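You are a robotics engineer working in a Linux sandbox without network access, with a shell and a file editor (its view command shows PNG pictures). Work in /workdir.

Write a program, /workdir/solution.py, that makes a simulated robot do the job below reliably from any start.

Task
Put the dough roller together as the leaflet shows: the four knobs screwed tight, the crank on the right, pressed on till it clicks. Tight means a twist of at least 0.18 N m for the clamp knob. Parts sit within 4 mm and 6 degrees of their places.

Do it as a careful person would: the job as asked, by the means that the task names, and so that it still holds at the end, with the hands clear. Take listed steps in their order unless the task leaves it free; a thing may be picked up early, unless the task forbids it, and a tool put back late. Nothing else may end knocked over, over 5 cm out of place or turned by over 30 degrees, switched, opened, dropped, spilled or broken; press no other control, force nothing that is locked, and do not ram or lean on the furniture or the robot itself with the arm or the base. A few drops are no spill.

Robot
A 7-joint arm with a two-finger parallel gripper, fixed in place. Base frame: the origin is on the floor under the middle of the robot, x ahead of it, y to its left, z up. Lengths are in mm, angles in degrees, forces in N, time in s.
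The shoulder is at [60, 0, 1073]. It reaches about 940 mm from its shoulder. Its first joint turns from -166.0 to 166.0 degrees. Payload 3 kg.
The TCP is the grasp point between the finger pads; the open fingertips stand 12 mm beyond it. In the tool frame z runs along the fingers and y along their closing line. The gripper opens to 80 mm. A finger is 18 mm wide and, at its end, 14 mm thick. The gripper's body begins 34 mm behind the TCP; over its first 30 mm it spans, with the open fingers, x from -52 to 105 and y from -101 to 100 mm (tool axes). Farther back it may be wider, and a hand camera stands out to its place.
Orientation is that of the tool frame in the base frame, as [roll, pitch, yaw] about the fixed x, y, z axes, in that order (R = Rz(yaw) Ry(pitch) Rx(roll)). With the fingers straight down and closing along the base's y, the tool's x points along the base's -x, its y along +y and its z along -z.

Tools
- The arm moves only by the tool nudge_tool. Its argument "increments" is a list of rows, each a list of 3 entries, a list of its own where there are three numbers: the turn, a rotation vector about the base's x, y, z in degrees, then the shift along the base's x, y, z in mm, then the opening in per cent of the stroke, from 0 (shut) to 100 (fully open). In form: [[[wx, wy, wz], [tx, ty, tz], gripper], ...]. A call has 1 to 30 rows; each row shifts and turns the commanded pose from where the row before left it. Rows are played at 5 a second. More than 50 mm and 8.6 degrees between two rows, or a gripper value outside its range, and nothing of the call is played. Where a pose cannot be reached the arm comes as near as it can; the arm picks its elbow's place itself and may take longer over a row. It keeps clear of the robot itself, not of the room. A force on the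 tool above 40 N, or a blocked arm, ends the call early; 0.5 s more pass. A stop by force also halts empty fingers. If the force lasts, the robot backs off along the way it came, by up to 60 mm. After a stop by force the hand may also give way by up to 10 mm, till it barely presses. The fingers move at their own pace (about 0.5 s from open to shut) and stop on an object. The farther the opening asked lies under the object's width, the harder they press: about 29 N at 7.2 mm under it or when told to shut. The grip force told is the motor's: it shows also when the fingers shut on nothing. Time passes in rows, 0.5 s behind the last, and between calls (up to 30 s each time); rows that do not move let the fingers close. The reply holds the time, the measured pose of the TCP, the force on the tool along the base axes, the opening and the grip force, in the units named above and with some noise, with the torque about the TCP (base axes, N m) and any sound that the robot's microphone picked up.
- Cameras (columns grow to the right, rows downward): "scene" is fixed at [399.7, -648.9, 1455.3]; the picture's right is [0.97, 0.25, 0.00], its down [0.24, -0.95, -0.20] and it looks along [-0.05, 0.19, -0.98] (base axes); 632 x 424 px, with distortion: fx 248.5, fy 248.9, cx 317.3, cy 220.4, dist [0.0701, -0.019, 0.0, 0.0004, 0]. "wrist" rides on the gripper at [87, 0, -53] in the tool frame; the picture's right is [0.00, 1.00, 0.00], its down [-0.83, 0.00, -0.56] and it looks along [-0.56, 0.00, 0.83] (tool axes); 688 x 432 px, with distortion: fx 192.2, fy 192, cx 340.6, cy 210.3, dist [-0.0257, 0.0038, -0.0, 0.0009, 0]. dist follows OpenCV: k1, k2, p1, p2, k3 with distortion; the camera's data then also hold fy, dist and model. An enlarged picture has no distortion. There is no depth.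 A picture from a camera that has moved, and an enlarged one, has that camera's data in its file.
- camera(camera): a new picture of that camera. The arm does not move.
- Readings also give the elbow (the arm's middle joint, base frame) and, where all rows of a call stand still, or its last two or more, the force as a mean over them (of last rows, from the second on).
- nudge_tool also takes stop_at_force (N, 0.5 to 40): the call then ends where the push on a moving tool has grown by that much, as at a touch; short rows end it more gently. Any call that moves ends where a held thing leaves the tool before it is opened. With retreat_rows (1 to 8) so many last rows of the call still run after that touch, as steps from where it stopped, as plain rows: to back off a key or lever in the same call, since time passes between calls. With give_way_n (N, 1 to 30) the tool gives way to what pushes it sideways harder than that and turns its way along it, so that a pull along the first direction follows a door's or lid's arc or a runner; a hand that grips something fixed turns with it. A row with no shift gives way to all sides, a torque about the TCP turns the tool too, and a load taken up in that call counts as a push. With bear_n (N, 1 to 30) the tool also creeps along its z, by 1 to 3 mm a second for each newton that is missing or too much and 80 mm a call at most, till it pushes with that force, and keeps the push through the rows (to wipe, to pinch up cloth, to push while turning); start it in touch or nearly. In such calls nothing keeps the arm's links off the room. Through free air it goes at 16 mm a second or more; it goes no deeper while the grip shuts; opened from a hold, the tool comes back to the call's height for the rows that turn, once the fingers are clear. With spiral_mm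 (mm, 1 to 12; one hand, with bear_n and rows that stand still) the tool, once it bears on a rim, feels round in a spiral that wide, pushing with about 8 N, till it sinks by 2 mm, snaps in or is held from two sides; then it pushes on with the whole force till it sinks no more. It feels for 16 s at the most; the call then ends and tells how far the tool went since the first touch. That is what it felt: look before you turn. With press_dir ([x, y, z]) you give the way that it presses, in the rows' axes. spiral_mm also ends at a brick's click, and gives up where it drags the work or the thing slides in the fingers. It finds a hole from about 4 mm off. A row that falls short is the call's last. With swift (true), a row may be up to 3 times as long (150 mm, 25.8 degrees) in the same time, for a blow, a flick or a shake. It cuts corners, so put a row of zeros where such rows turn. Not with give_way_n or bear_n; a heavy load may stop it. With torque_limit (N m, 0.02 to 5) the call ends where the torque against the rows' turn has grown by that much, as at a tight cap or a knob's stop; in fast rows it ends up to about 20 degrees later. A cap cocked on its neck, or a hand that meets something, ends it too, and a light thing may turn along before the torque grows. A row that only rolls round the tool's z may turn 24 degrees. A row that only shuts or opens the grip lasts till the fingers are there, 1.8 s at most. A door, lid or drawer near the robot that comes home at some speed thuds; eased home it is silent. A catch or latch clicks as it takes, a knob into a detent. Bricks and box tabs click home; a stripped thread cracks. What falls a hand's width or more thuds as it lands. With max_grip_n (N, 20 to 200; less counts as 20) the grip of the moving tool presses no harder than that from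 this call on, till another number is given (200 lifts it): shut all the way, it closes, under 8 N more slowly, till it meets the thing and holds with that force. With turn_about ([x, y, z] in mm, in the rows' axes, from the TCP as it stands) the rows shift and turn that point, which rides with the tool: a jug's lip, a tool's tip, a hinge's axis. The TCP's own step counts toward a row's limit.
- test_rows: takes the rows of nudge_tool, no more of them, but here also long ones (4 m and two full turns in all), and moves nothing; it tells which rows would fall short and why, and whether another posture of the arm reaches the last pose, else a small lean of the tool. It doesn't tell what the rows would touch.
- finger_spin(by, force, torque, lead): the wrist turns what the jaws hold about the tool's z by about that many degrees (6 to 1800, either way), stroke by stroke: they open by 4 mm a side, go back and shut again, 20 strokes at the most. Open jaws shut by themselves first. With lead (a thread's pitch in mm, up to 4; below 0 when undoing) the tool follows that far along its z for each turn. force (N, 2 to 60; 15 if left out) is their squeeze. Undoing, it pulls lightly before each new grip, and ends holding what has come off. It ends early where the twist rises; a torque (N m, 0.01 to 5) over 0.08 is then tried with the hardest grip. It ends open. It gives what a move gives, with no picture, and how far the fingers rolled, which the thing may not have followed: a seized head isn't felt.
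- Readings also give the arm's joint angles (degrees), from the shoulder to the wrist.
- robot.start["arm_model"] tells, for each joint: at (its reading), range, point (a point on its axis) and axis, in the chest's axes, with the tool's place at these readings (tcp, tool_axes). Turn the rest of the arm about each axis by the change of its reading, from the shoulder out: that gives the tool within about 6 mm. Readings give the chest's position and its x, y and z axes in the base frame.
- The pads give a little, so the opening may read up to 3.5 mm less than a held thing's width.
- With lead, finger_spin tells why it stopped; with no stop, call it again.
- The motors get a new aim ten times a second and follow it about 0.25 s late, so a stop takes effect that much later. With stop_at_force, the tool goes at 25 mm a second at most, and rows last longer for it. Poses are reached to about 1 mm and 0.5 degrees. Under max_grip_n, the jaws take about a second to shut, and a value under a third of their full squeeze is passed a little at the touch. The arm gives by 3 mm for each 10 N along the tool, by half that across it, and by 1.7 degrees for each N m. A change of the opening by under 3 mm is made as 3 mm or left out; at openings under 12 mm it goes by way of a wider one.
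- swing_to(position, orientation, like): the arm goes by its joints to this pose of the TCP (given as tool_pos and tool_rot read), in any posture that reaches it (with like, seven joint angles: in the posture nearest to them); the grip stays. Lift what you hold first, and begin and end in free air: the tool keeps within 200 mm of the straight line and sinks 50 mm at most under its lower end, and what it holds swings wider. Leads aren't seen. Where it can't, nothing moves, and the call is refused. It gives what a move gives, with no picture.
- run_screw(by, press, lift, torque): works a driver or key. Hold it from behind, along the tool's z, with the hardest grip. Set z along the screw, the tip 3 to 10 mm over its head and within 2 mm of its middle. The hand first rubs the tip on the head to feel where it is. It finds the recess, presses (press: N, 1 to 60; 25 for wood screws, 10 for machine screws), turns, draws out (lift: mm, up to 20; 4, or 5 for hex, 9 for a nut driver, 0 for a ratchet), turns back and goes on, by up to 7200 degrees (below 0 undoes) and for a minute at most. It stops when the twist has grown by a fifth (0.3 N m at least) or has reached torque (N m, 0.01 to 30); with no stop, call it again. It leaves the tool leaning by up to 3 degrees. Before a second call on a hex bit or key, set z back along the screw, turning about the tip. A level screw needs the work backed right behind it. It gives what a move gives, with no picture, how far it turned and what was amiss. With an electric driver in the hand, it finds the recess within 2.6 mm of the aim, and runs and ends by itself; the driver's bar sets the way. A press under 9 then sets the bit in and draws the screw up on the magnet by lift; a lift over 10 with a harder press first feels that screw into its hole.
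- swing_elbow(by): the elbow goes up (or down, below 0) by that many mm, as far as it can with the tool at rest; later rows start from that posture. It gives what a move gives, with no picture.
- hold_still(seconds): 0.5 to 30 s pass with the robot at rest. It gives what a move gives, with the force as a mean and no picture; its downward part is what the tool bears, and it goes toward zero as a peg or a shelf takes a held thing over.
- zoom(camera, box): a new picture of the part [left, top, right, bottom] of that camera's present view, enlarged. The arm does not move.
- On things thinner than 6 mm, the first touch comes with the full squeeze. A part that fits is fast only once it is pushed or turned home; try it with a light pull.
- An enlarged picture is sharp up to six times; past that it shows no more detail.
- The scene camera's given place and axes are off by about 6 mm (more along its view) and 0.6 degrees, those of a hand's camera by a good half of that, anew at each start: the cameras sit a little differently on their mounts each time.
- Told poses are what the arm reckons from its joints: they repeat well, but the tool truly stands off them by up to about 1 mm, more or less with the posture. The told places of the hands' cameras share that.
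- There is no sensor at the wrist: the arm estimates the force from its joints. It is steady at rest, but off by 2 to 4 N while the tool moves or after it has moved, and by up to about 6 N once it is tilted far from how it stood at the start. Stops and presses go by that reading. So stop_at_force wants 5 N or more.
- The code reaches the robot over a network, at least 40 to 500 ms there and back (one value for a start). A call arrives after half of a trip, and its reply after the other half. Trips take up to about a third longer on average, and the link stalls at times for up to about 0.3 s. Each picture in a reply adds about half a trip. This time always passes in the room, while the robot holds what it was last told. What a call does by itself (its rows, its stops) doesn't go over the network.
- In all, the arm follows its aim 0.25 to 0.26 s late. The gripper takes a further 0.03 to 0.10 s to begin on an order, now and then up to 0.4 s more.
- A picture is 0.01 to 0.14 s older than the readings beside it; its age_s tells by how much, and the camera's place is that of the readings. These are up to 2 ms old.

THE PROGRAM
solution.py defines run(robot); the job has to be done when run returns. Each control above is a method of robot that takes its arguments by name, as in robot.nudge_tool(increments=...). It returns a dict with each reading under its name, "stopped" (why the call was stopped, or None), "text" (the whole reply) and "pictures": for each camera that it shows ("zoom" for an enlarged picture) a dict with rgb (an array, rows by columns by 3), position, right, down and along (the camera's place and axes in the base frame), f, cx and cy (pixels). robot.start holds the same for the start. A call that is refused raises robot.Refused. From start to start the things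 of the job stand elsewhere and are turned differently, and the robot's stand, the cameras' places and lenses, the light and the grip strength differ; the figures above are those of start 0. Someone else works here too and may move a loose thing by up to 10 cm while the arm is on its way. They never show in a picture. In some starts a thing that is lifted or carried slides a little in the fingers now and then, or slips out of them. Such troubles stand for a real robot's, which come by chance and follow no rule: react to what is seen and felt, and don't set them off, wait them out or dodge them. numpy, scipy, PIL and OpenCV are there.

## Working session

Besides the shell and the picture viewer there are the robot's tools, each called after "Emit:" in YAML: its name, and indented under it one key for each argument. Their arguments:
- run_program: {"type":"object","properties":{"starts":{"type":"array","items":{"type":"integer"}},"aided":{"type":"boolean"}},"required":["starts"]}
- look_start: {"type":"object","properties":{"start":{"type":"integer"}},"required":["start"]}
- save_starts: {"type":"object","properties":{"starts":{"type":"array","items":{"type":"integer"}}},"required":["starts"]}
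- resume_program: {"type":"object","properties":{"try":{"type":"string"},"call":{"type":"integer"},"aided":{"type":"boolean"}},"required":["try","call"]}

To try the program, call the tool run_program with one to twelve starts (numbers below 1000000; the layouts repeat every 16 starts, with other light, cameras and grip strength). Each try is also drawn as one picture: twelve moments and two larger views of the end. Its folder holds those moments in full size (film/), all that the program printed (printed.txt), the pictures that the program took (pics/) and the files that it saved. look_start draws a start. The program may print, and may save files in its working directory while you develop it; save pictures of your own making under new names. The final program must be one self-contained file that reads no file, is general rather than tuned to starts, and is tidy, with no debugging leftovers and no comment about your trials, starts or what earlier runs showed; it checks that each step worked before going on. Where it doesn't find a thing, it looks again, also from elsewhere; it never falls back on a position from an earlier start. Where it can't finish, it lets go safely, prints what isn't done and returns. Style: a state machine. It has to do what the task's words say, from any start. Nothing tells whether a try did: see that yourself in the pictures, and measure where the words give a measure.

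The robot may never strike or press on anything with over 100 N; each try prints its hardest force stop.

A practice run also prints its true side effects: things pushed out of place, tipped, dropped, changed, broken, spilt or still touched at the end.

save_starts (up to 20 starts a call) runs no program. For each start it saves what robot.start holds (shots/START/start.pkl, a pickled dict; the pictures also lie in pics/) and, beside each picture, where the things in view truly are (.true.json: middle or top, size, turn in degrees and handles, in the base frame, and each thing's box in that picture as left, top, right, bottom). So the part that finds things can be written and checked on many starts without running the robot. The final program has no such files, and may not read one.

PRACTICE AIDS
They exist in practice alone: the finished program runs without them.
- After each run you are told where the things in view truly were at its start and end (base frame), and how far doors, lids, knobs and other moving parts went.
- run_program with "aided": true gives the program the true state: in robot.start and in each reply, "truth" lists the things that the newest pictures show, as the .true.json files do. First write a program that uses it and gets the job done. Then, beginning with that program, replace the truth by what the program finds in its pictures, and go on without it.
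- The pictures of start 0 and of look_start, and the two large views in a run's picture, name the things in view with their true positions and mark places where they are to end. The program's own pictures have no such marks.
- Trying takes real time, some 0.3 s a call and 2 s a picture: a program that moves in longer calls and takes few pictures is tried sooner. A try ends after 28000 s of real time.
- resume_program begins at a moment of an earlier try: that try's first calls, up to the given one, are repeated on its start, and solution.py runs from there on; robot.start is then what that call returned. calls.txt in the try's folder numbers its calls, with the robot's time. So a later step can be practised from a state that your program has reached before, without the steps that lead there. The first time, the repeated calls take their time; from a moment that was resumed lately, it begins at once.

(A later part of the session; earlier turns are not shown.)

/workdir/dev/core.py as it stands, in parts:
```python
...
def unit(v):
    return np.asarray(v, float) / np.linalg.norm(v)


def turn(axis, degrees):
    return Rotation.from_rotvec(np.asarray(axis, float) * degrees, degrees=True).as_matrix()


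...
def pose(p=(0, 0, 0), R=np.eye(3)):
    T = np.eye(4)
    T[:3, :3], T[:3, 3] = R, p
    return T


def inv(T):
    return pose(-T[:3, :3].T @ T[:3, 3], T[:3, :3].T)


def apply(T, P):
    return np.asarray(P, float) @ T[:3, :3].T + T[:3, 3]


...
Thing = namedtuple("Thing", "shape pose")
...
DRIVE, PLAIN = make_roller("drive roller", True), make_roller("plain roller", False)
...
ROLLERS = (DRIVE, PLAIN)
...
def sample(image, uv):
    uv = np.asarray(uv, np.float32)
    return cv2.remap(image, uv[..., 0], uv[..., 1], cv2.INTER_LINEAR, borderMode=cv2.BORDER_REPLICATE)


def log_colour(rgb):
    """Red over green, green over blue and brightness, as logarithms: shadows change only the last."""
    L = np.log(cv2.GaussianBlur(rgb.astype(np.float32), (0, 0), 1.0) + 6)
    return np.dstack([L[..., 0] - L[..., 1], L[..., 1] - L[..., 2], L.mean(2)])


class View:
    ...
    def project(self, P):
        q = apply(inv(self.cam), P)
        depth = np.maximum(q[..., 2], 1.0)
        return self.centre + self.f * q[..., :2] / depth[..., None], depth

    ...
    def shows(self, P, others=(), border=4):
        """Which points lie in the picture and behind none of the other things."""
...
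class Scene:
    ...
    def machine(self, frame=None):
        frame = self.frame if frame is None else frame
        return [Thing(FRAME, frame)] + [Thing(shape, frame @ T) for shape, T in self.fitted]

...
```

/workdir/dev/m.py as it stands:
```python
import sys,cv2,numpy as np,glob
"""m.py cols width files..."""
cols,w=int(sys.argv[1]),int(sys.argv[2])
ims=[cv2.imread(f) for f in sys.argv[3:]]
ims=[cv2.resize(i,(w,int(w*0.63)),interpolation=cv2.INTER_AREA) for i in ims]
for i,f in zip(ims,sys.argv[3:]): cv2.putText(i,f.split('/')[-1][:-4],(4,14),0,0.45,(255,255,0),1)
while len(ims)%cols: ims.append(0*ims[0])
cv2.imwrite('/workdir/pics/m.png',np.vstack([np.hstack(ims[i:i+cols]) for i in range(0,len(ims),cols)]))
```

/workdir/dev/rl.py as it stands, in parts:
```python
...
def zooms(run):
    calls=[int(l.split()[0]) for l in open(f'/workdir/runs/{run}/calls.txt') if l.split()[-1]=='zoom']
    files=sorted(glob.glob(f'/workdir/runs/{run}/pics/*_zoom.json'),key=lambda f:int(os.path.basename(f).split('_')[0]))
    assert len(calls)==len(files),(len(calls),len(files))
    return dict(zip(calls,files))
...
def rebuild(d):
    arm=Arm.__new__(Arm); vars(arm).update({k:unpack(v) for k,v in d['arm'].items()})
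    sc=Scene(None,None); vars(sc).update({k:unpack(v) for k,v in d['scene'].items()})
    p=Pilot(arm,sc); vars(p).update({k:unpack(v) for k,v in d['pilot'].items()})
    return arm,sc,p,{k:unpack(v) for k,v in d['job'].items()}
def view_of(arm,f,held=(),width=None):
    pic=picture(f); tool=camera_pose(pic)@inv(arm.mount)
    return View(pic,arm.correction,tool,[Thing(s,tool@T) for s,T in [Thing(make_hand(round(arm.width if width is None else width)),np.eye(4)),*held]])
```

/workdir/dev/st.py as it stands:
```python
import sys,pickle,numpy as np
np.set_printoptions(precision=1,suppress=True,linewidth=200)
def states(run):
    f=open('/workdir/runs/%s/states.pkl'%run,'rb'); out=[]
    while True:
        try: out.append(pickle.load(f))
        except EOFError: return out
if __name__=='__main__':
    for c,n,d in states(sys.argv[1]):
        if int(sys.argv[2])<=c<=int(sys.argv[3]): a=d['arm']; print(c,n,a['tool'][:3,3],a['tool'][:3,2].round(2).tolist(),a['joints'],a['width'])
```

```bash
cd /workdir && grep -v "    call\|strayed\|  route" runs/055_start75/log.txt | head -75 | cut -c1-170
```

```text
STATE find_frame 1.10 cpu 0 wall 3
frame [241.0 545.9 737.9 | 0.0 0.0 18.9] s0.72/m359/n1 
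STATE survey 11.00 cpu 12 wall 36
  large leaflet [508.1 767.8 737.9 | -0.0 -0.0 -50.5] s0.72/m274/n1 
calibrated [241.8 550.3 739.8 | -0.0 -0.0 19.5] [0.3 1.9 1.5 | -0.4 0.1 -0.3] s0.83/m2782/n5 
  seen tall block [498.4 448.9 769.2 | -0.1 0.5 135.0] s0.83/m424/n3 1.00 
  seen tall block [476.5 514.4 769.1 | -0.2 0.3 170.7] s0.83/m421/n3 1.00 
  seen top block [447.9 382.0 757.0 | 1.3 1.3 82.1] s0.83/m384/n3 0.86 
  seen top block [375.0 403.2 758.0 | -0.2 1.5 135.0] s0.80/m371/n3 0.93 
  seen knob [523.9 403.6 757.7 | -0.6 -0.2 12.0] s0.80/m142/n3 0.68 
  seen knob [594.0 327.6 749.8 | -0.4 1.1 1.6] s0.80/m93/n2 0.80 
  seen knob [424.8 302.9 757.5 | -1.5 -0.2 -14.1] s0.81/m90/n2 0.61 
  seen knob [482.8 287.2 757.1 | -1.0 1.3 6.1] s0.79/m87/n2 0.67 
  seen crank [604.7 368.1 758.0 | 83.1 6.8 130.0] s0.74/m211/n2 0.88 
  seen plain roller [97.0 809.6 767.2 | 0.0 -0.6 60.8] s0.58/m359/n3 0.85 
  seen drive roller [27.7 845.7 768.9 | -0.0 0.1 -119.0] s0.45/m11/n3 0.75 
  large board [473.8 388.7 739.3 | 0.0 0.0 -45.1] s0.89/m266/n2 
    shot 1 far
    shot 2 far
    shot 3 far
    shot 4 far
    shot 5 far
STATE next_step 55.30 cpu 95 wall 382
STATE choose 55.30 cpu 95 wall 382
  seen plain roller [96.4 808.3 768.0 | 0.0 -0.7 61.1] s0.68/m357/n2 0.80 
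  seen drive roller [26.9 846.9 767.6 | -0.0 -0.6 60.7] s0.50/m90/n2 0.76 
    shot 6 near
    shot 7 near
  grasp [-2.3 0.0 5.5 | -180.0 22.5 -180.0] 40 60
STATE pick 96.10 cpu 98 wall 433
  last look s0.59/m109/n1 (0.46 0.64)  (101.70 60.80 -10.70 66.00 -7.30 35.30 42.30)
    shot 8 last
  gripped (0.20 0.09 0.39) 39.70 of 40
STATE lift 119.20 cpu 99 wall 464
STATE carry 122.20 cpu 99 wall 470
  in hand s0.83/m161/n1 s0.84/m163/n1 moved (0.16 0.05 0.17 0.04 0.93 0.11) w 39.70 
    shot 9 held
  insertion [0.0 0.0 74.5 | 0.0 0.0 0.0] 0 [239.6 549.4 819.6 | -180.0 23.4 -160.4]
  frame s0.98/m101/n1 (-0.03 -0.23 -0.07)  (0.98 0.92 0.84)
STATE align 128.50 cpu 100 wall 486
  in hand s0.88/m180/n1 s0.88/m182/n1 moved (-0.08 0.04 -0.00 -0.01 -0.02 -0.01) w 39.70 
    shot 10 align
STATE lay_in 135.70 cpu 100 wall 503
  down 0.03 (-0.80 1.40 -0.50) None
STATE release 140.70 cpu 100 wall 511
STATE check 144.90 cpu 100 wall 518
  frame s0.86/m965/n2 (-0.28 0.03 0.04)  (0.86 0.59 0.56)
  examined drive roller s0.65/m366/n2 (0.26 -0.51 0.43) 0.59 
    shot 11 check
    shot 12 check
STATE done 151.80 cpu 102 wall 529
STATE next_step 151.80 cpu 102 wall 529
STATE choose 151.80 cpu 102 wall 529
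  seen tall block [498.6 449.1 768.8 | 0.0 0.2 135.0] s0.93/m359/n2 1.00 
  seen tall block [476.7 515.0 768.6 | 0.1 0.0 170.9] s0.88/m342/n2 1.00 
  seen top block [447.6 382.5 757.5 | 0.1 0.6 82.5] s0.95/m318/n2 0.81 
  seen knob [524.0 403.6 757.5 | -1.0 0.3 10.9] s0.81/m97/n2 0.90 
  seen knob [594.3 327.7 749.2 | 0.1 0.1 6.4] s0.80/m74/n2 0.96 
  seen crank [603.3 367.4 759.1 | 90.7 1.2 130.2] s0.76/m127/n1 0.86 
  seen knob [424.1 302.4 756.3 | 0.1 0.2 -15.1] s0.74/m37/n1 0.94 
    shot 13 near
    shot 14 near
  grasp [0.0 0.0 17.0 | 180.0 0.0 -90.0] 16 28
STATE pick 161.40 cpu 109 wall 551
  last look s0.97/m159/n1 (0.37 0.22)  (42.10 30.80 3.80 109.90 -3.30 39.30 -177.00)
    shot 15 last
  gripped (0.14 -0.28 -0.61) 15.70 of 16
STATE lift 187.40 cpu 109 wall 583
STATE carry 190.40 cpu 109 wall 591
  in hand s0.97/m151/n1 s0.97/m152/n1 moved (0.05 0.28 -0.25 -0.20 -0.20 0.02) w 15.70 
    shot 16 held
  insertion [88.0 0.0 95.5 | 0.0 0.0 0.0] 0 [324.7 579.4 852.7 | -179.8 -0.2 -70.5]
  frame s0.85/m488/n1 (-0.06 0.33 0.10)  (0.85 0.52 0.53)
STATE align 197.70 cpu 110 wall 615
  in hand s0.91/m134/n1 s0.91/m135/n1 moved (-0.13 -0.04 0.12 -0.02 0.05 -0.05) w 15.70 
```

```bash
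cd /workdir && cat src/c_vision.py
```

```text
# --------------------------------------------------------------------------
# Pictures, and fitting shapes to the edges in them
# --------------------------------------------------------------------------

def camera_pose(picture):
    axes = np.c_[picture["right"], picture["down"], picture["along"]]
    return pose(picture["position"], Rotation.from_matrix(axes).as_matrix())


def sample(image, uv):
    uv = np.asarray(uv, np.float32)
    return cv2.remap(image, uv[..., 0], uv[..., 1], cv2.INTER_LINEAR, borderMode=cv2.BORDER_REPLICATE)


def log_colour(rgb):
    """Red over green, green over blue and brightness, as logarithms: shadows change only the last."""
    L = np.log(cv2.GaussianBlur(rgb.astype(np.float32), (0, 0), 1.0) + 6)
    return np.dstack([L[..., 0] - L[..., 1], L[..., 1] - L[..., 2], L.mean(2)])


class View:
    """A picture without distortion. cover lists (shape, pose) of what rides with the camera."""

    def __init__(self, picture, correction=np.eye(4), tool=None, cover=()):
        self.rgb, self.tool, self.cover = picture["rgb"], tool, list(cover)
        self.told = camera_pose(picture)
        self.cam = self.told @ correction
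        self.f, self.centre = picture["f"], np.array([picture["cx"], picture["cy"]])
        lab = cv2.cvtColor(self.rgb.astype(np.float32) / 255, cv2.COLOR_RGB2Lab)
        self.lab = cv2.GaussianBlur(lab * np.float32([1, 1.6, 1.6]), (0, 0), 0.8)

    @property
    def eye(self):
        return self.cam[:3, 3]

    def project(self, P):
        q = apply(inv(self.cam), P)
        depth = np.maximum(q[..., 2], 1.0)
        return self.centre + self.f * q[..., :2] / depth[..., None], depth

    def rays(self, uv):
        uv = np.atleast_2d(uv)
        return np.c_[(uv - self.centre) / self.f, np.ones(len(uv))] @ self.cam[:3, :3].T

    def on_plane(self, uv, height):
        rays = self.rays(uv)
        return self.eye + rays * ((height - self.eye[2]) / np.minimum(rays[:, 2], -1e-3))[:, None]

    def shows(self, P, others=(), border=4):
        """Which points lie in the picture and behind none of the other things."""
        uv = self.project(P)[0]
        seen = ((uv > border) & (uv < np.array(self.rgb.shape[1::-1]) - border - 1)).all(1)
        for shape, T in [*self.cover, *others]:
            back = inv(T)
            seen[seen] = ~shape.hides(apply(back, self.eye), apply(back, P[seen]), 0.6)
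        return seen


class Edges:
    """The edge points of a posed shape that a view shows."""

    def __init__(self, view, shape, T, others=()):
        eye = apply(inv(T), view.eye)
        E = shape.outline(eye)
        E = E[~shape.hides(eye, E[:, :3], -0.5)]
        self.all_weight = E[:, 6].sum()
        E = E[view.shows(apply(T, E[:, :3]), others)]
        self.view, self.P, self.weight = view, apply(T, E[:, :3]), E[:, 6]
        self.uv, self.depth = view.project(self.P)
        t = view.project(self.P + 0.1 * E[:, 3:6] @ T[:3, :3].T)[0] - self.uv
        length = np.linalg.norm(t, axis=1) + 1e-9
        self.weight = self.weight * np.clip(length * self.depth / (0.07 * view.f), 0.1, 1)
        self.tangent = t / length[:, None]
        self.normal = self.tangent[:, ::-1] * (-1, 1)
        self.mm = self.depth / view.f       # the size of a pixel

    def search(self, reach):
        """The way to the best edge within reach (mm), across each point, and its strength (0 to 1)."""
        if not len(self.P):
            return np.zeros(0), np.zeros(0)
        span = max(2.5, reach / self.mm.mean())
        s = np.arange(-np.ceil(span) - 1, np.ceil(span) + 1.1, 0.5)
        line = self.uv[:, None] + s[:, None] * self.normal[:, None]
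        profile = sum(sample(self.view.lab, line + k * self.tangent[:, None]) for k in (-1.5, 0, 1.5)) / 3
        step, s = np.linalg.norm(profile[:, 4:] - profile[:, :-4], axis=2), s[3:-3]
        a, b, c = step[:, :-2], step[:, 1:-1], step[:, 2:]
        merit = ((b >= c) & (b > a)) * np.sqrt(b) * np.exp(-0.7 * (s / span) ** 2)
        rows, best = np.arange(len(merit)), merit.argmax(1)
        a, b, c = a[rows, best], b[rows, best], c[rows, best]
        found = merit[rows, best] > 0
        offset = s[best] + 0.25 * (a - c) / np.minimum(a - 2 * b + c, -1e-6)
        return np.where(found, offset, 0) * self.mm, found * np.clip((b - 1.5) / 5, 0, 1)

    def directions(self):
        """For each point the direction in space whose component moves it across its edge."""
        q = apply(inv(self.view.cam), self.P)
        return np.c_[self.normal, -(self.normal * q[:, :2]).sum(1) / self.depth] @ self.view.cam[:3, :3].T


def robust_step(J, r, weight, scale, stiffness, offset):
    d = np.zeros(J.shape[1])
    for _ in range(5):
        w = weight / (1 + ((r - J @ d) / scale) ** 2) ** 2
        d = np.linalg.solve(J.T @ (J * w[:, None]) + stiffness, J.T @ (w * r) - stiffness @ offset)
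    return d


def stiffness_of(sigmas, axes=np.eye(3), pivot=np.zeros(3)):
    """From how far a pose may be off along the given axes: three sigmas in mm (at the pivot), three in degrees."""
    k = np.diag(1 / np.r_[sigmas[:3], np.radians(sigmas[3:])] ** 2)
    J = np.kron(np.eye(2), axes.T)
    J[:3, 3:] = axes.T @ np.cross(np.eye(3), pivot).T
    return J.T @ k @ J


def moved(T, d):
    return pose(T[:3, 3] + d[:3], Rotation.from_rotvec(d[3:6]).as_matrix() @ T[:3, :3])


def difference(T, start):
    return np.r_[T[:3, 3] - start[:3, 3], np.radians(rotvec(T[:3, :3] @ start[:3, :3].T))]


def fit(shape, start, views, stiffness, others=(), reaches=(4, 3, 2, 1.2, 0.8, 0.8)):
    """Moves a shape from start until its edges lie on those in the views."""
    T = start
    if len(shape.phases) > 1:
        spin = np.r_[0, 0, 0, 0.1 * T[:3, 2]]
        stiffness = np.linalg.inv(np.linalg.inv(stiffness) + np.outer(spin, spin))
    for reach in reaches:
        J, r, w = [], [], []
        for view in views:
            e = Edges(view, shape, T, others)
            offset, strength = e.search(reach)
            m = e.directions()
            J.append(np.c_[m, np.cross(e.P - T[:3, 3], m)])
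            r.append(offset)
            w.append(strength * e.weight / (0.6 + 2 * e.mm ** 2))
        if not sum(map(len, r)):
            break
        T = moved(T, robust_step(np.vstack(J), np.concatenate(r), np.concatenate(w), 0.4 * reach + 0.1,
                                 stiffness, difference(T, start)))
    return T


Support = namedtuple("Support", "share merit views")


def edge_support(shape, T, views, others=(), least=0.4):
    """How well the views that show enough of a shape bear out its edges, and how many views these are."""
    hit, seen, count = 0.0, 1e-6, 0
    for view in views:
        e = Edges(view, shape, T, others)
        if e.weight.sum() > least * e.all_weight:
            offset, strength = e.search(1.0)
            hit += (e.weight * strength * np.exp(-0.5 * (offset / (0.3 + 0.7 * e.mm)) ** 2)).sum()
            seen, count = seen + e.weight.sum(), count + 1
    return Support(hit / seen, (hit - 0.45 * seen) * shape.step, count)


def calibrate(views, T, correction):
    """Finds how the hand's camera sits on its mount, from views of the frame; also the frame's pose."""
    start, stiffness = T, np.zeros((12, 12))
    stiffness[:6, :6] = stiffness_of((20, 20, 20, 0.002, 0.002, 10))
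    stiffness[6:, 6:] = stiffness_of((5, 5, 5, 0.5, 0.5, 0.5))
    for reach in (7, 6, 5, 4, 3, 2, 1.5, 1, 1, 1):
        J, r, w = [], [], []
        for view in views:
            view.cam = view.told @ correction
            e = Edges(view, FRAME, T)
            offset, strength = e.search(reach)
            m, axes = e.directions(), view.cam[:3, :3]
            J.append(np.c_[m, np.cross(e.P - T[:3, 3], m), -m @ axes, -np.cross(e.P - view.eye, m) @ axes])
            r.append(offset)
            w.append(strength * e.weight)
        d = robust_step(np.vstack(J), np.concatenate(r), np.concatenate(w), 0.4 * reach + 0.1, stiffness,
                        np.r_[difference(T, start), difference(correction, np.eye(4))])
        T, correction = moved(T, d), correction @ moved(np.eye(4), d[6:])
    for view in views:
        view.cam = view.told @ correction
    return T, correction
```

```bash
cd /workdir && python3 dev/m.py 2 720 runs/055_start75/s00{1,5,6,7,8}_*.jpg runs/055_start75/s011_*.jpg && echo ok
```

```text
ok
```

View /workdir/pics/m.png

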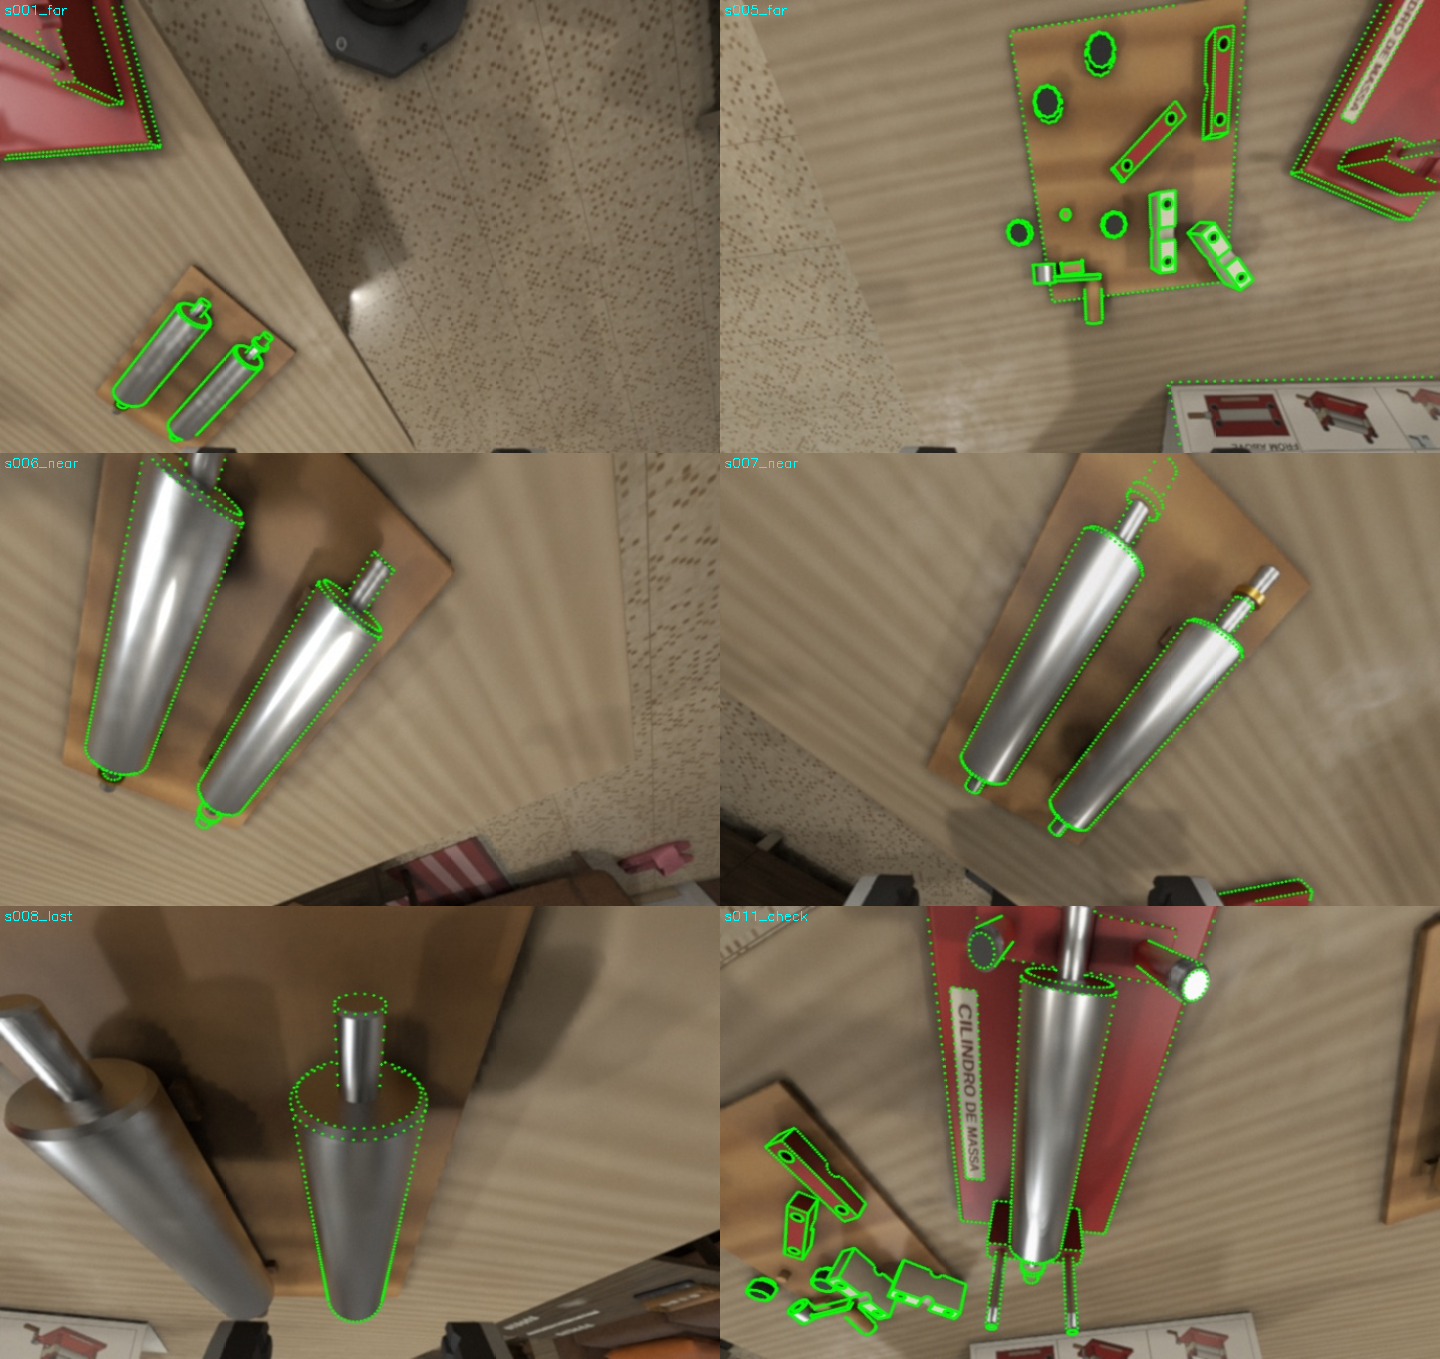

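```bash
cd /workdir && cat src/d_search.py; sed -n '/^class Shape/,/def box/p' src/a_geometry.py; sed -n '/def cylinder/,/def outline/p' src/a_geometry.py
```

```text
# --------------------------------------------------------------------------
# Searching a picture for a shape by its colours and edges
# --------------------------------------------------------------------------

EDGE_BINS = 8


def material_maps(rgb, table):
    """How much each pixel looks like each material, judged against the table's colour."""
    picture = log_colour(rgb)
    if table is None:
        table = np.median(picture[::4, ::4], axis=(0, 1))
    a, b, light = (picture - np.float32(table)).transpose(2, 0, 1)
    grey, red = -a - b, (a - b - 0.3) / 0.15
    steel = np.minimum((grey - 0.12) / 0.08, (light + 0.8) / 0.3)
    maps = {RED: red, PINK: red + 1, NOT_RED: -red,
            STEEL: steel, MIRROR: np.clip(steel, -0.2, 1), BRASS: (b - 0.1) / 0.1,
            CREAM: np.minimum.reduce([(grey - 0.08) / 0.05, (0.34 - grey) / 0.08, (light + 0.15) / 0.25]),
            BLACK: np.maximum(np.minimum((grey - 0.13) / 0.07, (-0.25 - light) / 0.2),
                              np.minimum((-1.1 - light) / 0.25, -red)),
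            WOOD: np.minimum((-grey - 0.13) / 0.07, -red)}
    return [maps[k] for k in range(EDGE)]


def edge_maps(lab, slack):
    """For each direction, whether an edge runs across it within so many pixels."""
    gx, gy = (cv2.Sobel(lab, cv2.CV_32F, *d, scale=0.25) for d in ((1, 0), (0, 1)))
    xx, xy, yy = (cv2.blur((u * v).sum(2), (3, 3)) for u, v in ((gx, gx), (gx, gy), (gy, gy)))
    disc = cv2.getStructuringElement(cv2.MORPH_ELLIPSE, (2 * round(slack) + 1,) * 2)
    maps = []
    for angle in np.arange(EDGE_BINS) * np.pi / EDGE_BINS:
        c, s = np.float32([np.cos(angle), np.sin(angle)])
        step = np.sqrt(np.maximum(c * c * xx + 2 * c * s * xy + s * s * yy, 0))
        strength = np.clip((step - 2) / 4, 0, 1) * (step * step > 0.85 * (xx + yy))
        maps.append(2 * cv2.GaussianBlur(cv2.dilate(strength, disc), (0, 0), slack / 2) - 0.9)
    return maps


class Clues:
    """What the pixels of a view speak for: maps from -1 to 1, with 0 where nothing is known."""

    def __init__(self, view, level, table=None, known=()):
        self.view = view
        ground = view.on_plane(np.array(view.rgb.shape[1::-1]) / 2, level)
        slack = np.clip(1.8 * view.f / view.project(ground)[1][0], 1.5, 8)
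        self.maps = np.clip(material_maps(view.rgb, table) + edge_maps(view.lab, slack), -1, 1)
        self.maps[:, [0, -1]] = self.maps[:, :, [0, -1]] = 0
        self.erase([*view.cover, *known])

    def erase(self, things, grow=2.0):
        rows, columns = self.maps.shape[1:]
        uv = np.mgrid[1:columns + 2:3, 1:rows + 2:3].T
        far = self.view.eye + 3000 * self.view.rays(uv.reshape(-1, 2))
        hidden = np.zeros(len(far), bool)
        for shape, T in things:
            hidden |= shape.hides(apply(inv(T), self.view.eye), apply(inv(T), far), grow)
        self.maps[:, hidden.reshape(uv.shape[:2]).repeat(3, 0).repeat(3, 1)[:rows, :columns]] = 0

    def blobs(self, colour, height, least):
        """The pixels in and just around each patch of a colour that covers so many square mm at that height."""
        mask = (cv2.blur(self.maps[colour], (3, 3)) > 0.15).astype(np.uint8)
        count, labels, stats, middles = cv2.connectedComponentsWithStats(
            cv2.morphologyEx(mask, cv2.MORPH_CLOSE, np.ones((5, 5), np.uint8)))
        size = self.view.project(self.view.on_plane(middles, height))[1] / self.view.f
        return [np.argwhere(cv2.dilate(np.uint8(labels == k), np.ones((1 + 2 * int(4 / size[k]),) * 2)))[:, ::-1]
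                for k in range(1, count)
                if stats[k, cv2.CC_STAT_AREA] > max(20, least / size[k] ** 2) and 80 < size[k] * self.view.f < 2000]

    def paint(self, shape, T):
        """The skin that tells a shape's colour: pixels, materials and areas. Pale sides mirror the table."""
        eye, S = apply(inv(T), self.view.eye), shape.skin
        look = eye - S[:, :3]
        weight = S[:, 7] * (look * S[:, 3:6]).sum(1) / np.linalg.norm(look, axis=1)
        pale = np.isin(S[:, 6], (CREAM, STEEL, MIRROR))
        weight[pale] *= np.clip(2.5 * S[pale, 3:6] @ T[2, :3] - 0.8, 0, 1)
        keep = np.flatnonzero((weight > 0) & (S[:, 6] >= 0))
        keep = keep[~shape.hides(eye, S[keep, :3], -0.5)]
        uv, depth = self.view.project(apply(T, S[keep, :3]))
        return uv, S[keep, 6].astype(int), weight[keep] * (self.view.f / depth) ** 2

    def draw(self, shape, T):
        """The same for its edges, each as a band."""
        e = Edges(self.view, shape, T)
        bins = np.rint(heading(e.normal.T) * EDGE_BINS / 180).astype(int) % EDGE_BINS
        return e.uv, EDGE + bins, 3.0 * shape.step * e.weight / e.mm ** 2

    def read(self, uv, layers):
        rows, columns = self.maps.shape[1:]
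        uv = np.rint(uv).astype(np.int32)
        at = np.clip(uv[..., 1], 0, rows - 1) * columns + np.clip(uv[..., 0], 0, columns - 1)
        return self.maps.take(at + layers * rows * columns)

    def likeness(self, shape, T):
        """How well the colours bear out a pose: the mean over the skin in view, and the share that is in view."""
        uv, colours, area = self.paint(shape, T)
        value = self.read(uv, colours)
        seen = area @ (value != 0) + 1e-6
        return area @ value / seen, seen / (area.sum() + 1e-3)

    def slide(self, shape, T, pixels):
        """Moves a pose on its level till its main colour centres on the best of the pixels: score, pose, pixel."""
        def carried(T, start, end):
            a, b = self.view.on_plane([start, end], T[2, 3] + shape.lift)
            return shifted(T, b - a)

        T = carried(T, self.view.project(T[:3, 3] + shape.lift * Z)[0], pixels.mean(0))
        uv, layers, area = map(np.concatenate, zip(self.paint(shape, T), self.draw(shape, T)))
        main = area * (layers == shape.colour)
        if not main.sum():
            return -np.inf, T, pixels[0]
        anchor = main @ uv / main.sum()
        scores = self.read(np.float32(uv - anchor) + np.float32(pixels[:, None]), layers) @ area
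        best = pixels[scores.argmax()]
        return scores.max(), carried(T, anchor, best), best

    def match(self, shape, blob, levels):
        """The likely poses of a shape in a blob, up to two for each way in which it can lie; the best first."""
        step = max(2, int(np.sqrt(len(blob) / 150)))
        pixels = blob[(blob % step == 0).all(1)]
        if not len(pixels):
            return []
        near = np.mgrid[-3:4, -3:4].reshape(2, -1).T * step / 3
        spot = self.view.on_plane(pixels.mean(0), np.mean(levels))[0]
        rise = (levels[1] - levels[0]) / 3 if len(levels) > 1 else 0
        rough = []
        for R, height, yaws in shape.rests:
            tried = sorted((self.slide(shape, pose((*spot[:2], level + height), turn(Z, yaw) @ R), pixels)
                            for yaw in yaws for level in levels), key=lambda t: -t[0])
            other = [t for t in tried if np.linalg.norm(rotvec(t[1][:3, :3] @ tried[0][1][:3, :3].T)) > 70]
            rough += [(*t, len(yaws)) for t in tried[:1] + other[:1 if max(yaws) > 180 else 0]]
        enough = max(1e-6, 0.45 * max(t[0] for t in rough))
        found = [max((self.slide(shape, pose(T[:3, 3] + dz * Z, turn(Z, yaw) @ T[:3, :3]), pixel + near)
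                      for yaw in (0, -3, 3, -6, 6)[:count] for dz in {-rise, 0, rise}), key=lambda t: t[0])
                 for score, T, pixel, count in rough if score > enough]
        return [t[:2] for t in sorted(found, key=lambda t: -t[0])]
class Shape:
    def __init__(self, name, step=3.0, colour=None, lift=10.0, berth=0.0):
        self.name, self.step, self.berth = name, step, berth        # berth: how far to keep off its solids
        self.colour, self.lift = colour, lift       # its main colour, and about how high over its origin that is
        self.boxes, self.cylinders, self.flanks = [], [], []
        self.rests, self.twins = [], []     # the ways in which it can lie; moves that leave it looking alike
        self.phases = [np.eye(4)]           # turns about its z to try, if it has a pattern all round
        self.edges = np.zeros((0, 14))      # point, tangent, two face normals, weight, group
        self.skin = np.zeros((0, 8))        # point, normal, colour, area

    def add_edges(self, P, T, n1, n2, weight):
        rows = np.zeros((len(P), 14))
        rows[:, :3], rows[:, 3:6], rows[:, 6:9], rows[:, 9:12], rows[:, 12] = P, T, n1, n2, weight
        rows[:, 13] = self.edges[-1, 13] + 1 if len(self.edges) else 0
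        self.edges = np.vstack([self.edges, rows])

    def add_skin(self, P, N, colour, area):
        rows = np.zeros((len(P), 8))
        rows[:, :3], rows[:, 3:6], rows[:, 6], rows[:, 7] = P, N, -1 if colour is None else colour, area / len(P)
        self.skin = np.vstack([self.skin, rows])

    def line(self, a, b, n1, n2, weight=1.0):
        a, b = np.array(a, float), np.array(b, float)
        s = spread(0, 1, self.step / np.linalg.norm(b - a))[:, None]
        self.add_edges(a + s * (b - a), unit(b - a), n1, n2, weight)

    def circle(self, centre, normal, radius, weight=1.0, rim=False, step=None):
        """A circle on a face; a rim is also seen from the side."""
        u = np.roll(np.abs(normal), 1)
        v = np.cross(normal, u)
        c, s = ring(int(2 * np.pi * radius / (step or self.step)) + 4)
        out = c * u + s * v
        self.add_edges(centre + radius * out, c * v - s * u, normal, out if rim else normal, weight)

    def box(self, lo, hi, colour=None, weight=1.0, foot=None):
    def cylinder(self, a, b, radius, colour=None, weight=1.0, rims=(1.0, 1.0)):
        """A cylinder from a to b along one of the axes."""
        a, b = np.array(a, float), np.array(b, float)
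        axis = unit(b - a)
        self.cylinders.append((a, b, radius))
        if weight:
            self.flanks.append((a, b, radius, weight))
        u = np.roll(np.abs(axis), 1)
        c, s = ring(max(6, int(np.pi * radius / self.step)))
        out = c * u + s * np.cross(axis, u)
        length = np.linalg.norm(b - a)
        steps, radii = spread(0, length, 2 * self.step), spread(0, radius, 2 * self.step)
        for t in steps:
            self.add_skin(a + t * axis + radius * out, out, colour, 2 * np.pi * radius * length / len(steps))
        for end, normal, w in ((a, -axis, rims[0]), (b, axis, rims[1])):
            for r in radii:
                self.add_skin(end + r * out, normal, colour, 2 * np.pi * r * radius / len(radii))
            if w:
                self.circle(end, normal, radius, w, rim=True)

    def cut(self, centre, axis, radius):
        """Takes the edges and the skin away where a round groove or hole runs."""
        def outside(P):
            return np.linalg.norm(np.cross(P[:, :3] - centre, axis), axis=1) > radius
        self.edges = self.edges[outside(self.edges)]
        self.skin[~outside(self.skin), 6] = -1

    def outline(self, eye):
```

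```bash
cd /workdir/dev && cat > t_col.py <<'E'
from rl import *
FLIP=pose(R=turn(Z,180))
def prof(T,view,others):
    eye=apply(inv(T),view.eye); out=unit(eye*(0,1,1)); side=np.cross(X,out)
    def band(xs,r): return apply(T,[x*X+r*(out*np.cos(a)+side*np.sin(a)) for x in xs for a in np.radians((-40,-20,0,20,40))])
    B=[band((100.3,101.1,101.9),9.6),band((110,112,114),6)]
    if not view.shows(np.vstack(B),[*others,Thing(PLAIN,T)]).all(): return None
    L=log_colour(view.rgb)
    c=[sample(L,view.project(P)[0][None])[0].mean(0) for P in B]
    px=np.linalg.norm(np.diff(view.project(apply(T,[99.2*X,103*X]))[0],axis=0))
    return c[0][1]-c[1][1],c[0][0]-c[1][0],px,c[0],c[1]
rows=[]
for f in sorted(glob.glob('/workdir/runs/0[345]*/states.pkl')):
    run=f.split('/')[-2]
    if run[:3] not in ('032','039','046','048','055'): continue
    S=states(run); Zs=zooms(run); C=sorted(Zs)
    i=[k for k,s in enumerate(S) if s[1]=='pick'][0]
    arm,sc,p,j=rebuild(S[i][2])
    R={t.shape:t.pose for t in sc.loose if t.shape in ROLLERS}
    if run=='055_start75': R={DRIVE:R[PLAIN],PLAIN:R[DRIVE]}
    cs=[c for c in C if c<=S[i][0]]
    for kind,calls in (('far',cs[3:8]),('near',cs[-2:])):
        for c in calls:
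            v=view_of(arm,Zs[c],width=80)
            for shape,T in R.items():
                for k,U in enumerate((T,T@FLIP)):
                    r=prof(U,v,[Thing(PLAIN,W) for W in R.values() if W is not T]+sc.machine())
                    if r: rows.append((run,kind,shape is DRIVE and k==0,*r[:3],r[3]-sc.table,r[4]-sc.table))
pickle.dump(rows,open('/tmp/col.pkl','wb'))
for kind in ('far','near'):
    for truth in (True,False):
        v=np.array([r[3] for r in rows if r[1]==kind and r[2]==truth]); print(kind,truth,len(v),np.round(np.percentile(v,[0,2,10,50,90,98,100]),2).tolist())
for r in rows:
    if (r[2] and r[3]<0.4) or (not r[2] and r[3]>0.15): print(r[:3],np.round(r[3:6],2).tolist(),np.round(r[6],2).tolist(),np.round(r[7],2).tolist())
print('near without true end:',sorted({r[0] for r in rows}-{r[0] for r in rows if r[1]=='near' and r[2]}))
E
python3 t_col.py | cut -c1-220
```

```text
Traceback (most recent call last):
  File "/workdir/dev/t_col.py", line 16, in <module>
    S=states(run); Zs=zooms(run); C=sorted(Zs)
                      ~~~~~^^^^^
  File "/workdir/dev/rl.py", line 11, in zooms
    assert len(calls)==len(files),(len(calls),len(files))
           ^^^^^^^^^^^^^^^^^^^^^^
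AssertionError: (122, 0)
```

```bash
cd /workdir && for d in runs/0[3-5]*; do n=$(ls $d/pics 2>/dev/null | wc -l); [ $n -gt 0 ] && echo -n "$(basename $d):$n:$(ls $d/states.pkl 2>/dev/null | wc -l) "; done; echo; df -h /workdir | tail -1; du -sh runs
```

```text
046_start49:266:1 046_start50:218:1 046_start53:138:1 046_start54:218:1 047_start53:148:1 048_start100:300:1 048_start101:326:1 048_start102:512:1 048_start103:254:1 048_start104:326:1 048_start105:452:1 049_start56:310:0 049_start57:224:0 049_start58:222:0 049_start59:240:0 049_start60:212:0 049_start61:210:0 049_start62:234:0 049_start63:208:0 050_start56:312:1 050_start59:270:1 051_start56:308:1 051_start59:308:1 052_start56:268:1 052_start59:284:1 053_start64:208:0 053_start65:218:0 053_start66:212:0 053_start67:208:0 053_start68:208:0 053_start69:208:0 053_start70:210:0 053_start71:458:0 055_start72:242:1 055_start73:208:1 055_start75:328:1 055_start76:208:1 055_start79:252:1 055_start83:210:1 055_start84:218:1 055_start87:220:1 
/dev/vda        252G  4.8G   77G   6% /
3.3G	runs
```

```bash
cd /workdir/dev && sed -i "s/('032','039','046','048','055')/('046','048','052','055')/" t_col.py && python3 t_col.py | cut -c1-220
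```

```text
far True 70 [0.15, 0.22, 0.31, 0.4, 0.51, 0.53, 0.66]
far False 174 [-0.11, -0.08, -0.05, -0.0, 0.13, 0.17, 0.21]
near True 40 [0.26, 0.38, 0.43, 0.66, 0.79, 0.82, 0.84]
near False 79 [-0.02, -0.02, -0.01, 0.02, 0.15, 0.18, 0.19]
('046_start49', 'far', True) [0.39, 0.08, 2.64] [0.03999999910593033, 0.2800000011920929, -0.09000000357627869] [-0.03999999910593033, -0.11999999731779099, 0.05999999865889549]
('046_start49', 'far', True) [0.39, 0.11, 2.71] [0.05000000074505806, 0.25, -0.14000000059604645] [-0.05999999865889549, -0.14000000059604645, 0.10000000149011612]
('046_start50', 'far', True) [0.39, 0.13, 2.65] [0.05999999865889549, 0.25, -0.10000000149011612] [-0.07000000029802322, -0.14000000059604645, 0.15000000596046448]
('046_start53', 'far', True) [0.37, 0.12, 3.18] [0.05000000074505806, 0.23000000417232513, -0.05999999865889549] [-0.07000000029802322, -0.14000000059604645, 0.2199999988079071]
('046_start53', 'far', False) [0.16, 0.14, 5.17] [0.14000000059604645, 0.18000000715255737, -0.4000000059604645] [0.0, 0.019999999552965164, -0.3499999940395355]
('046_start53', 'far', False) [0.2, 0.17, 4.82] [0.17000000178813934, 0.20999999344348907, -0.3799999952316284] [-0.0, 0.0, -0.20000000298023224]
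('046_start53', 'far', True) [0.33, 0.12, 3.22] [0.029999999329447746, 0.1599999964237213, -0.009999999776482582] [-0.09000000357627869, -0.17000000178813934, 0.28999999165534973]
('046_start53', 'far', False) [0.18, 0.16, 5.29] [0.1599999964237213, 0.18000000715255737, -0.41999998688697815] [0.0, -0.0, -0.09000000357627869]
('046_start53', 'far', True) [0.39, 0.12, 3.47] [0.029999999329447746, 0.20999999344348907, 0.05999999865889549] [-0.09000000357627869, -0.17000000178813934, 0.2800000011920929]
('046_start54', 'far', True) [0.38, 0.14, 2.58] [0.07999999821186066, 0.25999999046325684, -0.1599999964237213] [-0.05999999865889549, -0.11999999731779099, 0.03999999910593033]
('046_start54', 'far', True) [0.35, 0.11, 2.66] [0.05000000074505806, 0.20999999344348907, 0.0] [-0.05999999865889549, -0.14000000059604645, 0.25]
('048_start100', 'far', True) [0.38, 0.11, 3.65] [0.07000000029802322, 0.28999999165534973, -0.10000000149011612] [-0.03999999910593033, -0.09000000357627869, 0.11999999731779099]
('048_start100', 'far', True) [0.36, 0.15, 2.59] [0.07000000029802322, 0.20999999344348907, -0.20999999344348907] [-0.07999999821186066, -0.15000000596046448, 0.18000000715255737]
('048_start100', 'far', True) [0.38, 0.15, 3.16] [0.07999999821186066, 0.25999999046325684, -0.18000000715255737] [-0.05999999865889549, -0.10999999940395355, 0.10999999940395355]
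('048_start101', 'far', False) [0.17, 0.14, 5.08] [0.14000000059604645, 0.18000000715255737, -0.4399999976158142] [0.0, 0.009999999776482582, -0.4399999976158142]
('048_start101', 'far', False) [0.21, 0.17, 4.75] [0.18000000715255737, 0.20999999344348907, -0.33000001311302185] [0.0, 0.0, -0.10000000149011612]
('048_start101', 'far', True) [0.38, 0.13, 3.26] [0.029999999329447746, 0.20000000298023224, -0.03999999910593033] [-0.09000000357627869, -0.17000000178813934, 0.30000001192092896]
('048_start101', 'far', False) [0.16, 0.13, 5.43] [0.14000000059604645, 0.18000000715255737, -0.30000001192092896] [0.009999999776482582, 0.019999999552965164, -0.12999999523162842]
('048_start101', 'far', False) [0.16, 0.15, 5.38] [0.15000000596046448, 0.17000000178813934, -0.38999998569488525] [0.0, 0.0, -0.05999999865889549]
('048_start101', 'far', True) [0.4, 0.14, 3.5] [0.029999999329447746, 0.20999999344348907, -0.03999999910593033] [-0.10999999940395355, -0.1899999976158142, 0.3700000047683716]
('048_start102', 'far', True) [0.34, 0.11, 2.56] [0.05999999865889549, 0.23000000417232513, -0.1899999976158142] [-0.05000000074505806, -0.10999999940395355, -0.009999999776482582]
('048_start102', 'far', True) [0.33, 0.08, 2.65] [0.019999999552965164, 0.1899999976158142, -0.05000000074505806] [-0.05999999865889549, -0.14000000059604645, 0.15000000596046448]
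('048_start102', 'near', False) [0.16, 0.13, 8.85] [0.14000000059604645, 0.18000000715255737, -0.27000001072883606] [0.0, 0.019999999552965164, -0.10999999940395355]
('048_start103', 'far', True) [0.3, 0.11, 2.37] [0.05999999865889549, 0.17000000178813934, -0.20000000298023224] [-0.05000000074505806, -0.12999999523162842, 0.05000000074505806]
('048_start103', 'near', False) [0.19, 0.15, 9.36] [0.14000000059604645, 0.20000000298023224, -0.20000000298023224] [-0.0, 0.009999999776482582, -0.029999999329447746]
('048_start104', 'far', True) [0.38, 0.1, 3.21] [0.05999999865889549, 0.25999999046325684, -0.03999999910593033] [-0.05000000074505806, -0.11999999731779099, 0.1899999976158142]
('048_start104', 'far', True) [0.27, 0.11, 3.61] [0.05999999865889549, 0.15000000596046448, -0.03999999910593033] [-0.03999999910593033, -0.11999999731779099, 0.12999999523162842]
('048_start105', 'far', True) [0.36, 0.14, 3.37] [0.07999999821186066, 0.23999999463558197, -0.1899999976158142] [-0.05999999865889549, -0.11999999731779099, 0.17000000178813934]
('048_start105', 'far', True) [0.35, 0.13, 2.6] [0.07999999821186066, 0.23999999463558197, -0.3100000023841858] [-0.05000000074505806, -0.10999999940395355, -0.11999999731779099]
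('048_start105', 'far', True) [0.32, 0.11, 2.63] [0.05000000074505806, 0.1899999976158142, -0.09000000357627869] [-0.05999999865889549, -0.11999999731779099, 0.18000000715255737]
('048_start105', 'far', True) [0.37, 0.13, 2.81] [0.07000000029802322, 0.25, -0.20000000298023224] [-0.05999999865889549, -0.11999999731779099, 0.12999999523162842]
('048_start105', 'near', False) [0.16, 0.12, 12.18] [0.14000000059604645, 0.1899999976158142, -0.28999999165534973] [0.019999999552965164, 0.019999999552965164, -0.5099999904632568]
('052_start56', 'far', False) [0.15, 0.16, 4.84] [0.15000000596046448, 0.1599999964237213, -0.2800000011920929] [-0.009999999776482582, 0.009999999776482582, 0.03999999910593033]
('052_start56', 'far', True) [0.39, 0.15, 3.59] [0.05999999865889549, 0.2199999988079071, -0.11999999731779099] [-0.07999999821186066, -0.17000000178813934, 0.20000000298023224]
('052_start59', 'far', True) [0.22, 0.09, 1.72] [0.07999999821186066, 0.17000000178813934, -0.20000000298023224] [-0.009999999776482582, -0.05999999865889549, -0.03999999910593033]
('052_start59', 'far', True) [0.36, 0.15, 2.07] [0.11999999731779099, 0.3100000023841858, -0.6299999952316284] [-0.029999999329447746, -0.05000000074505806, -0.25999999046325684]
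('052_start59', 'near', False) [0.15, 0.13, 9.02] [0.12999999523162842, 0.1599999964237213, -0.23999999463558197] [-0.0, 0.009999999776482582, 0.009999999776482582]
('052_start59', 'near', False) [0.15, 0.15, 6.58] [0.1599999964237213, 0.17000000178813934, -0.28999999165534973] [0.0, 0.019999999552965164, -0.009999999776482582]
('055_start72', 'far', False) [0.15, 0.15, 4.86] [0.15000000596046448, 0.15000000596046448, -0.25] [-0.0, -0.0, 0.03999999910593033]
('055_start72', 'far', True) [0.36, 0.12, 3.17] [0.05999999865889549, 0.20999999344348907, -0.18000000715255737] [-0.07000000029802322, -0.14000000059604645, 0.12999999523162842]
('055_start72', 'far', False) [0.16, 0.13, 5.1] [0.12999999523162842, 0.18000000715255737, -0.20000000298023224] [0.0, 0.019999999552965164, -0.05000000074505806]
('055_start72', 'far', True) [0.25, 0.11, 3.61] [0.05000000074505806, 0.12999999523162842, -0.15000000596046448] [-0.05999999865889549, -0.11999999731779099, 0.009999999776482582]
('055_start73', 'far', True) [0.38, 0.13, 2.59] [0.05999999865889549, 0.23999999463558197, -0.17000000178813934] [-0.07000000029802322, -0.12999999523162842, 0.10999999940395355]
('055_start73', 'near', False) [0.16, 0.13, 11.93] [0.14000000059604645, 0.17000000178813934, -0.20000000298023224] [0.009999999776482582, 0.019999999552965164, -0.4699999988079071]
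('055_start75', 'far', True) [0.15, 0.07, 1.75] [0.05999999865889549, 0.07999999821186066, -0.10999999940395355] [-0.009999999776482582, -0.07000000029802322, 0.0]
('055_start75', 'far', True) [0.22, 0.11, 2.1] [0.07999999821186066, 0.1899999976158142, -0.4399999976158142] [-0.019999999552965164, -0.03999999910593033, -0.1899999976158142]
('055_start75', 'near', True) [0.26, 0.1, 3.26] [0.05999999865889549, 0.1899999976158142, -0.3700000047683716] [-0.03999999910593033, -0.07000000029802322, -0.1899999976158142]
('055_start76', 'far', True) [0.4, 0.1, 2.77] [0.009999999776482582, 0.23999999463558197, 0.07000000029802322] [-0.07999999821186066, -0.1599999964237213, 0.3400000035762787]
('055_start76', 'far', True) [0.37, 0.14, 3.1] [0.05999999865889549, 0.20999999344348907, -0.10999999940395355] [-0.07999999821186066, -0.15000000596046448, 0.25]
('055_start79', 'far', True) [0.35, 0.13, 2.49] [0.07999999821186066, 0.25, -0.2800000011920929] [-0.03999999910593033, -0.10000000149011612, -0.09000000357627869]
('055_start79', 'far', True) [0.31, 0.11, 2.6] [0.05000000074505806, 0.17000000178813934, -0.03999999910593033] [-0.05999999865889549, -0.14000000059604645, 0.23999999463558197]
('055_start79', 'near', False) [0.19, 0.15, 9.48] [0.1599999964237213, 0.1899999976158142, -0.17000000178813934] [0.0, 0.0, -0.019999999552965164]
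('055_start84', 'far', True) [0.35, 0.13, 2.6] [0.05999999865889549, 0.2199999988079071, -0.1599999964237213] [-0.07000000029802322, -0.12999999523162842, 0.12999999523162842]
('055_start87', 'far', True) [0.28, 0.11, 2.64] [0.05000000074505806, 0.12999999523162842, -0.09000000357627869] [-0.05999999865889549, -0.15000000596046448, 0.23000000417232513]
('055_start87', 'near', False) [0.18, 0.15, 9.3] [0.15000000596046448, 0.18000000715255737, -0.18000000715255737] [-0.0, -0.0, -0.019999999552965164]
near without true end: []
```

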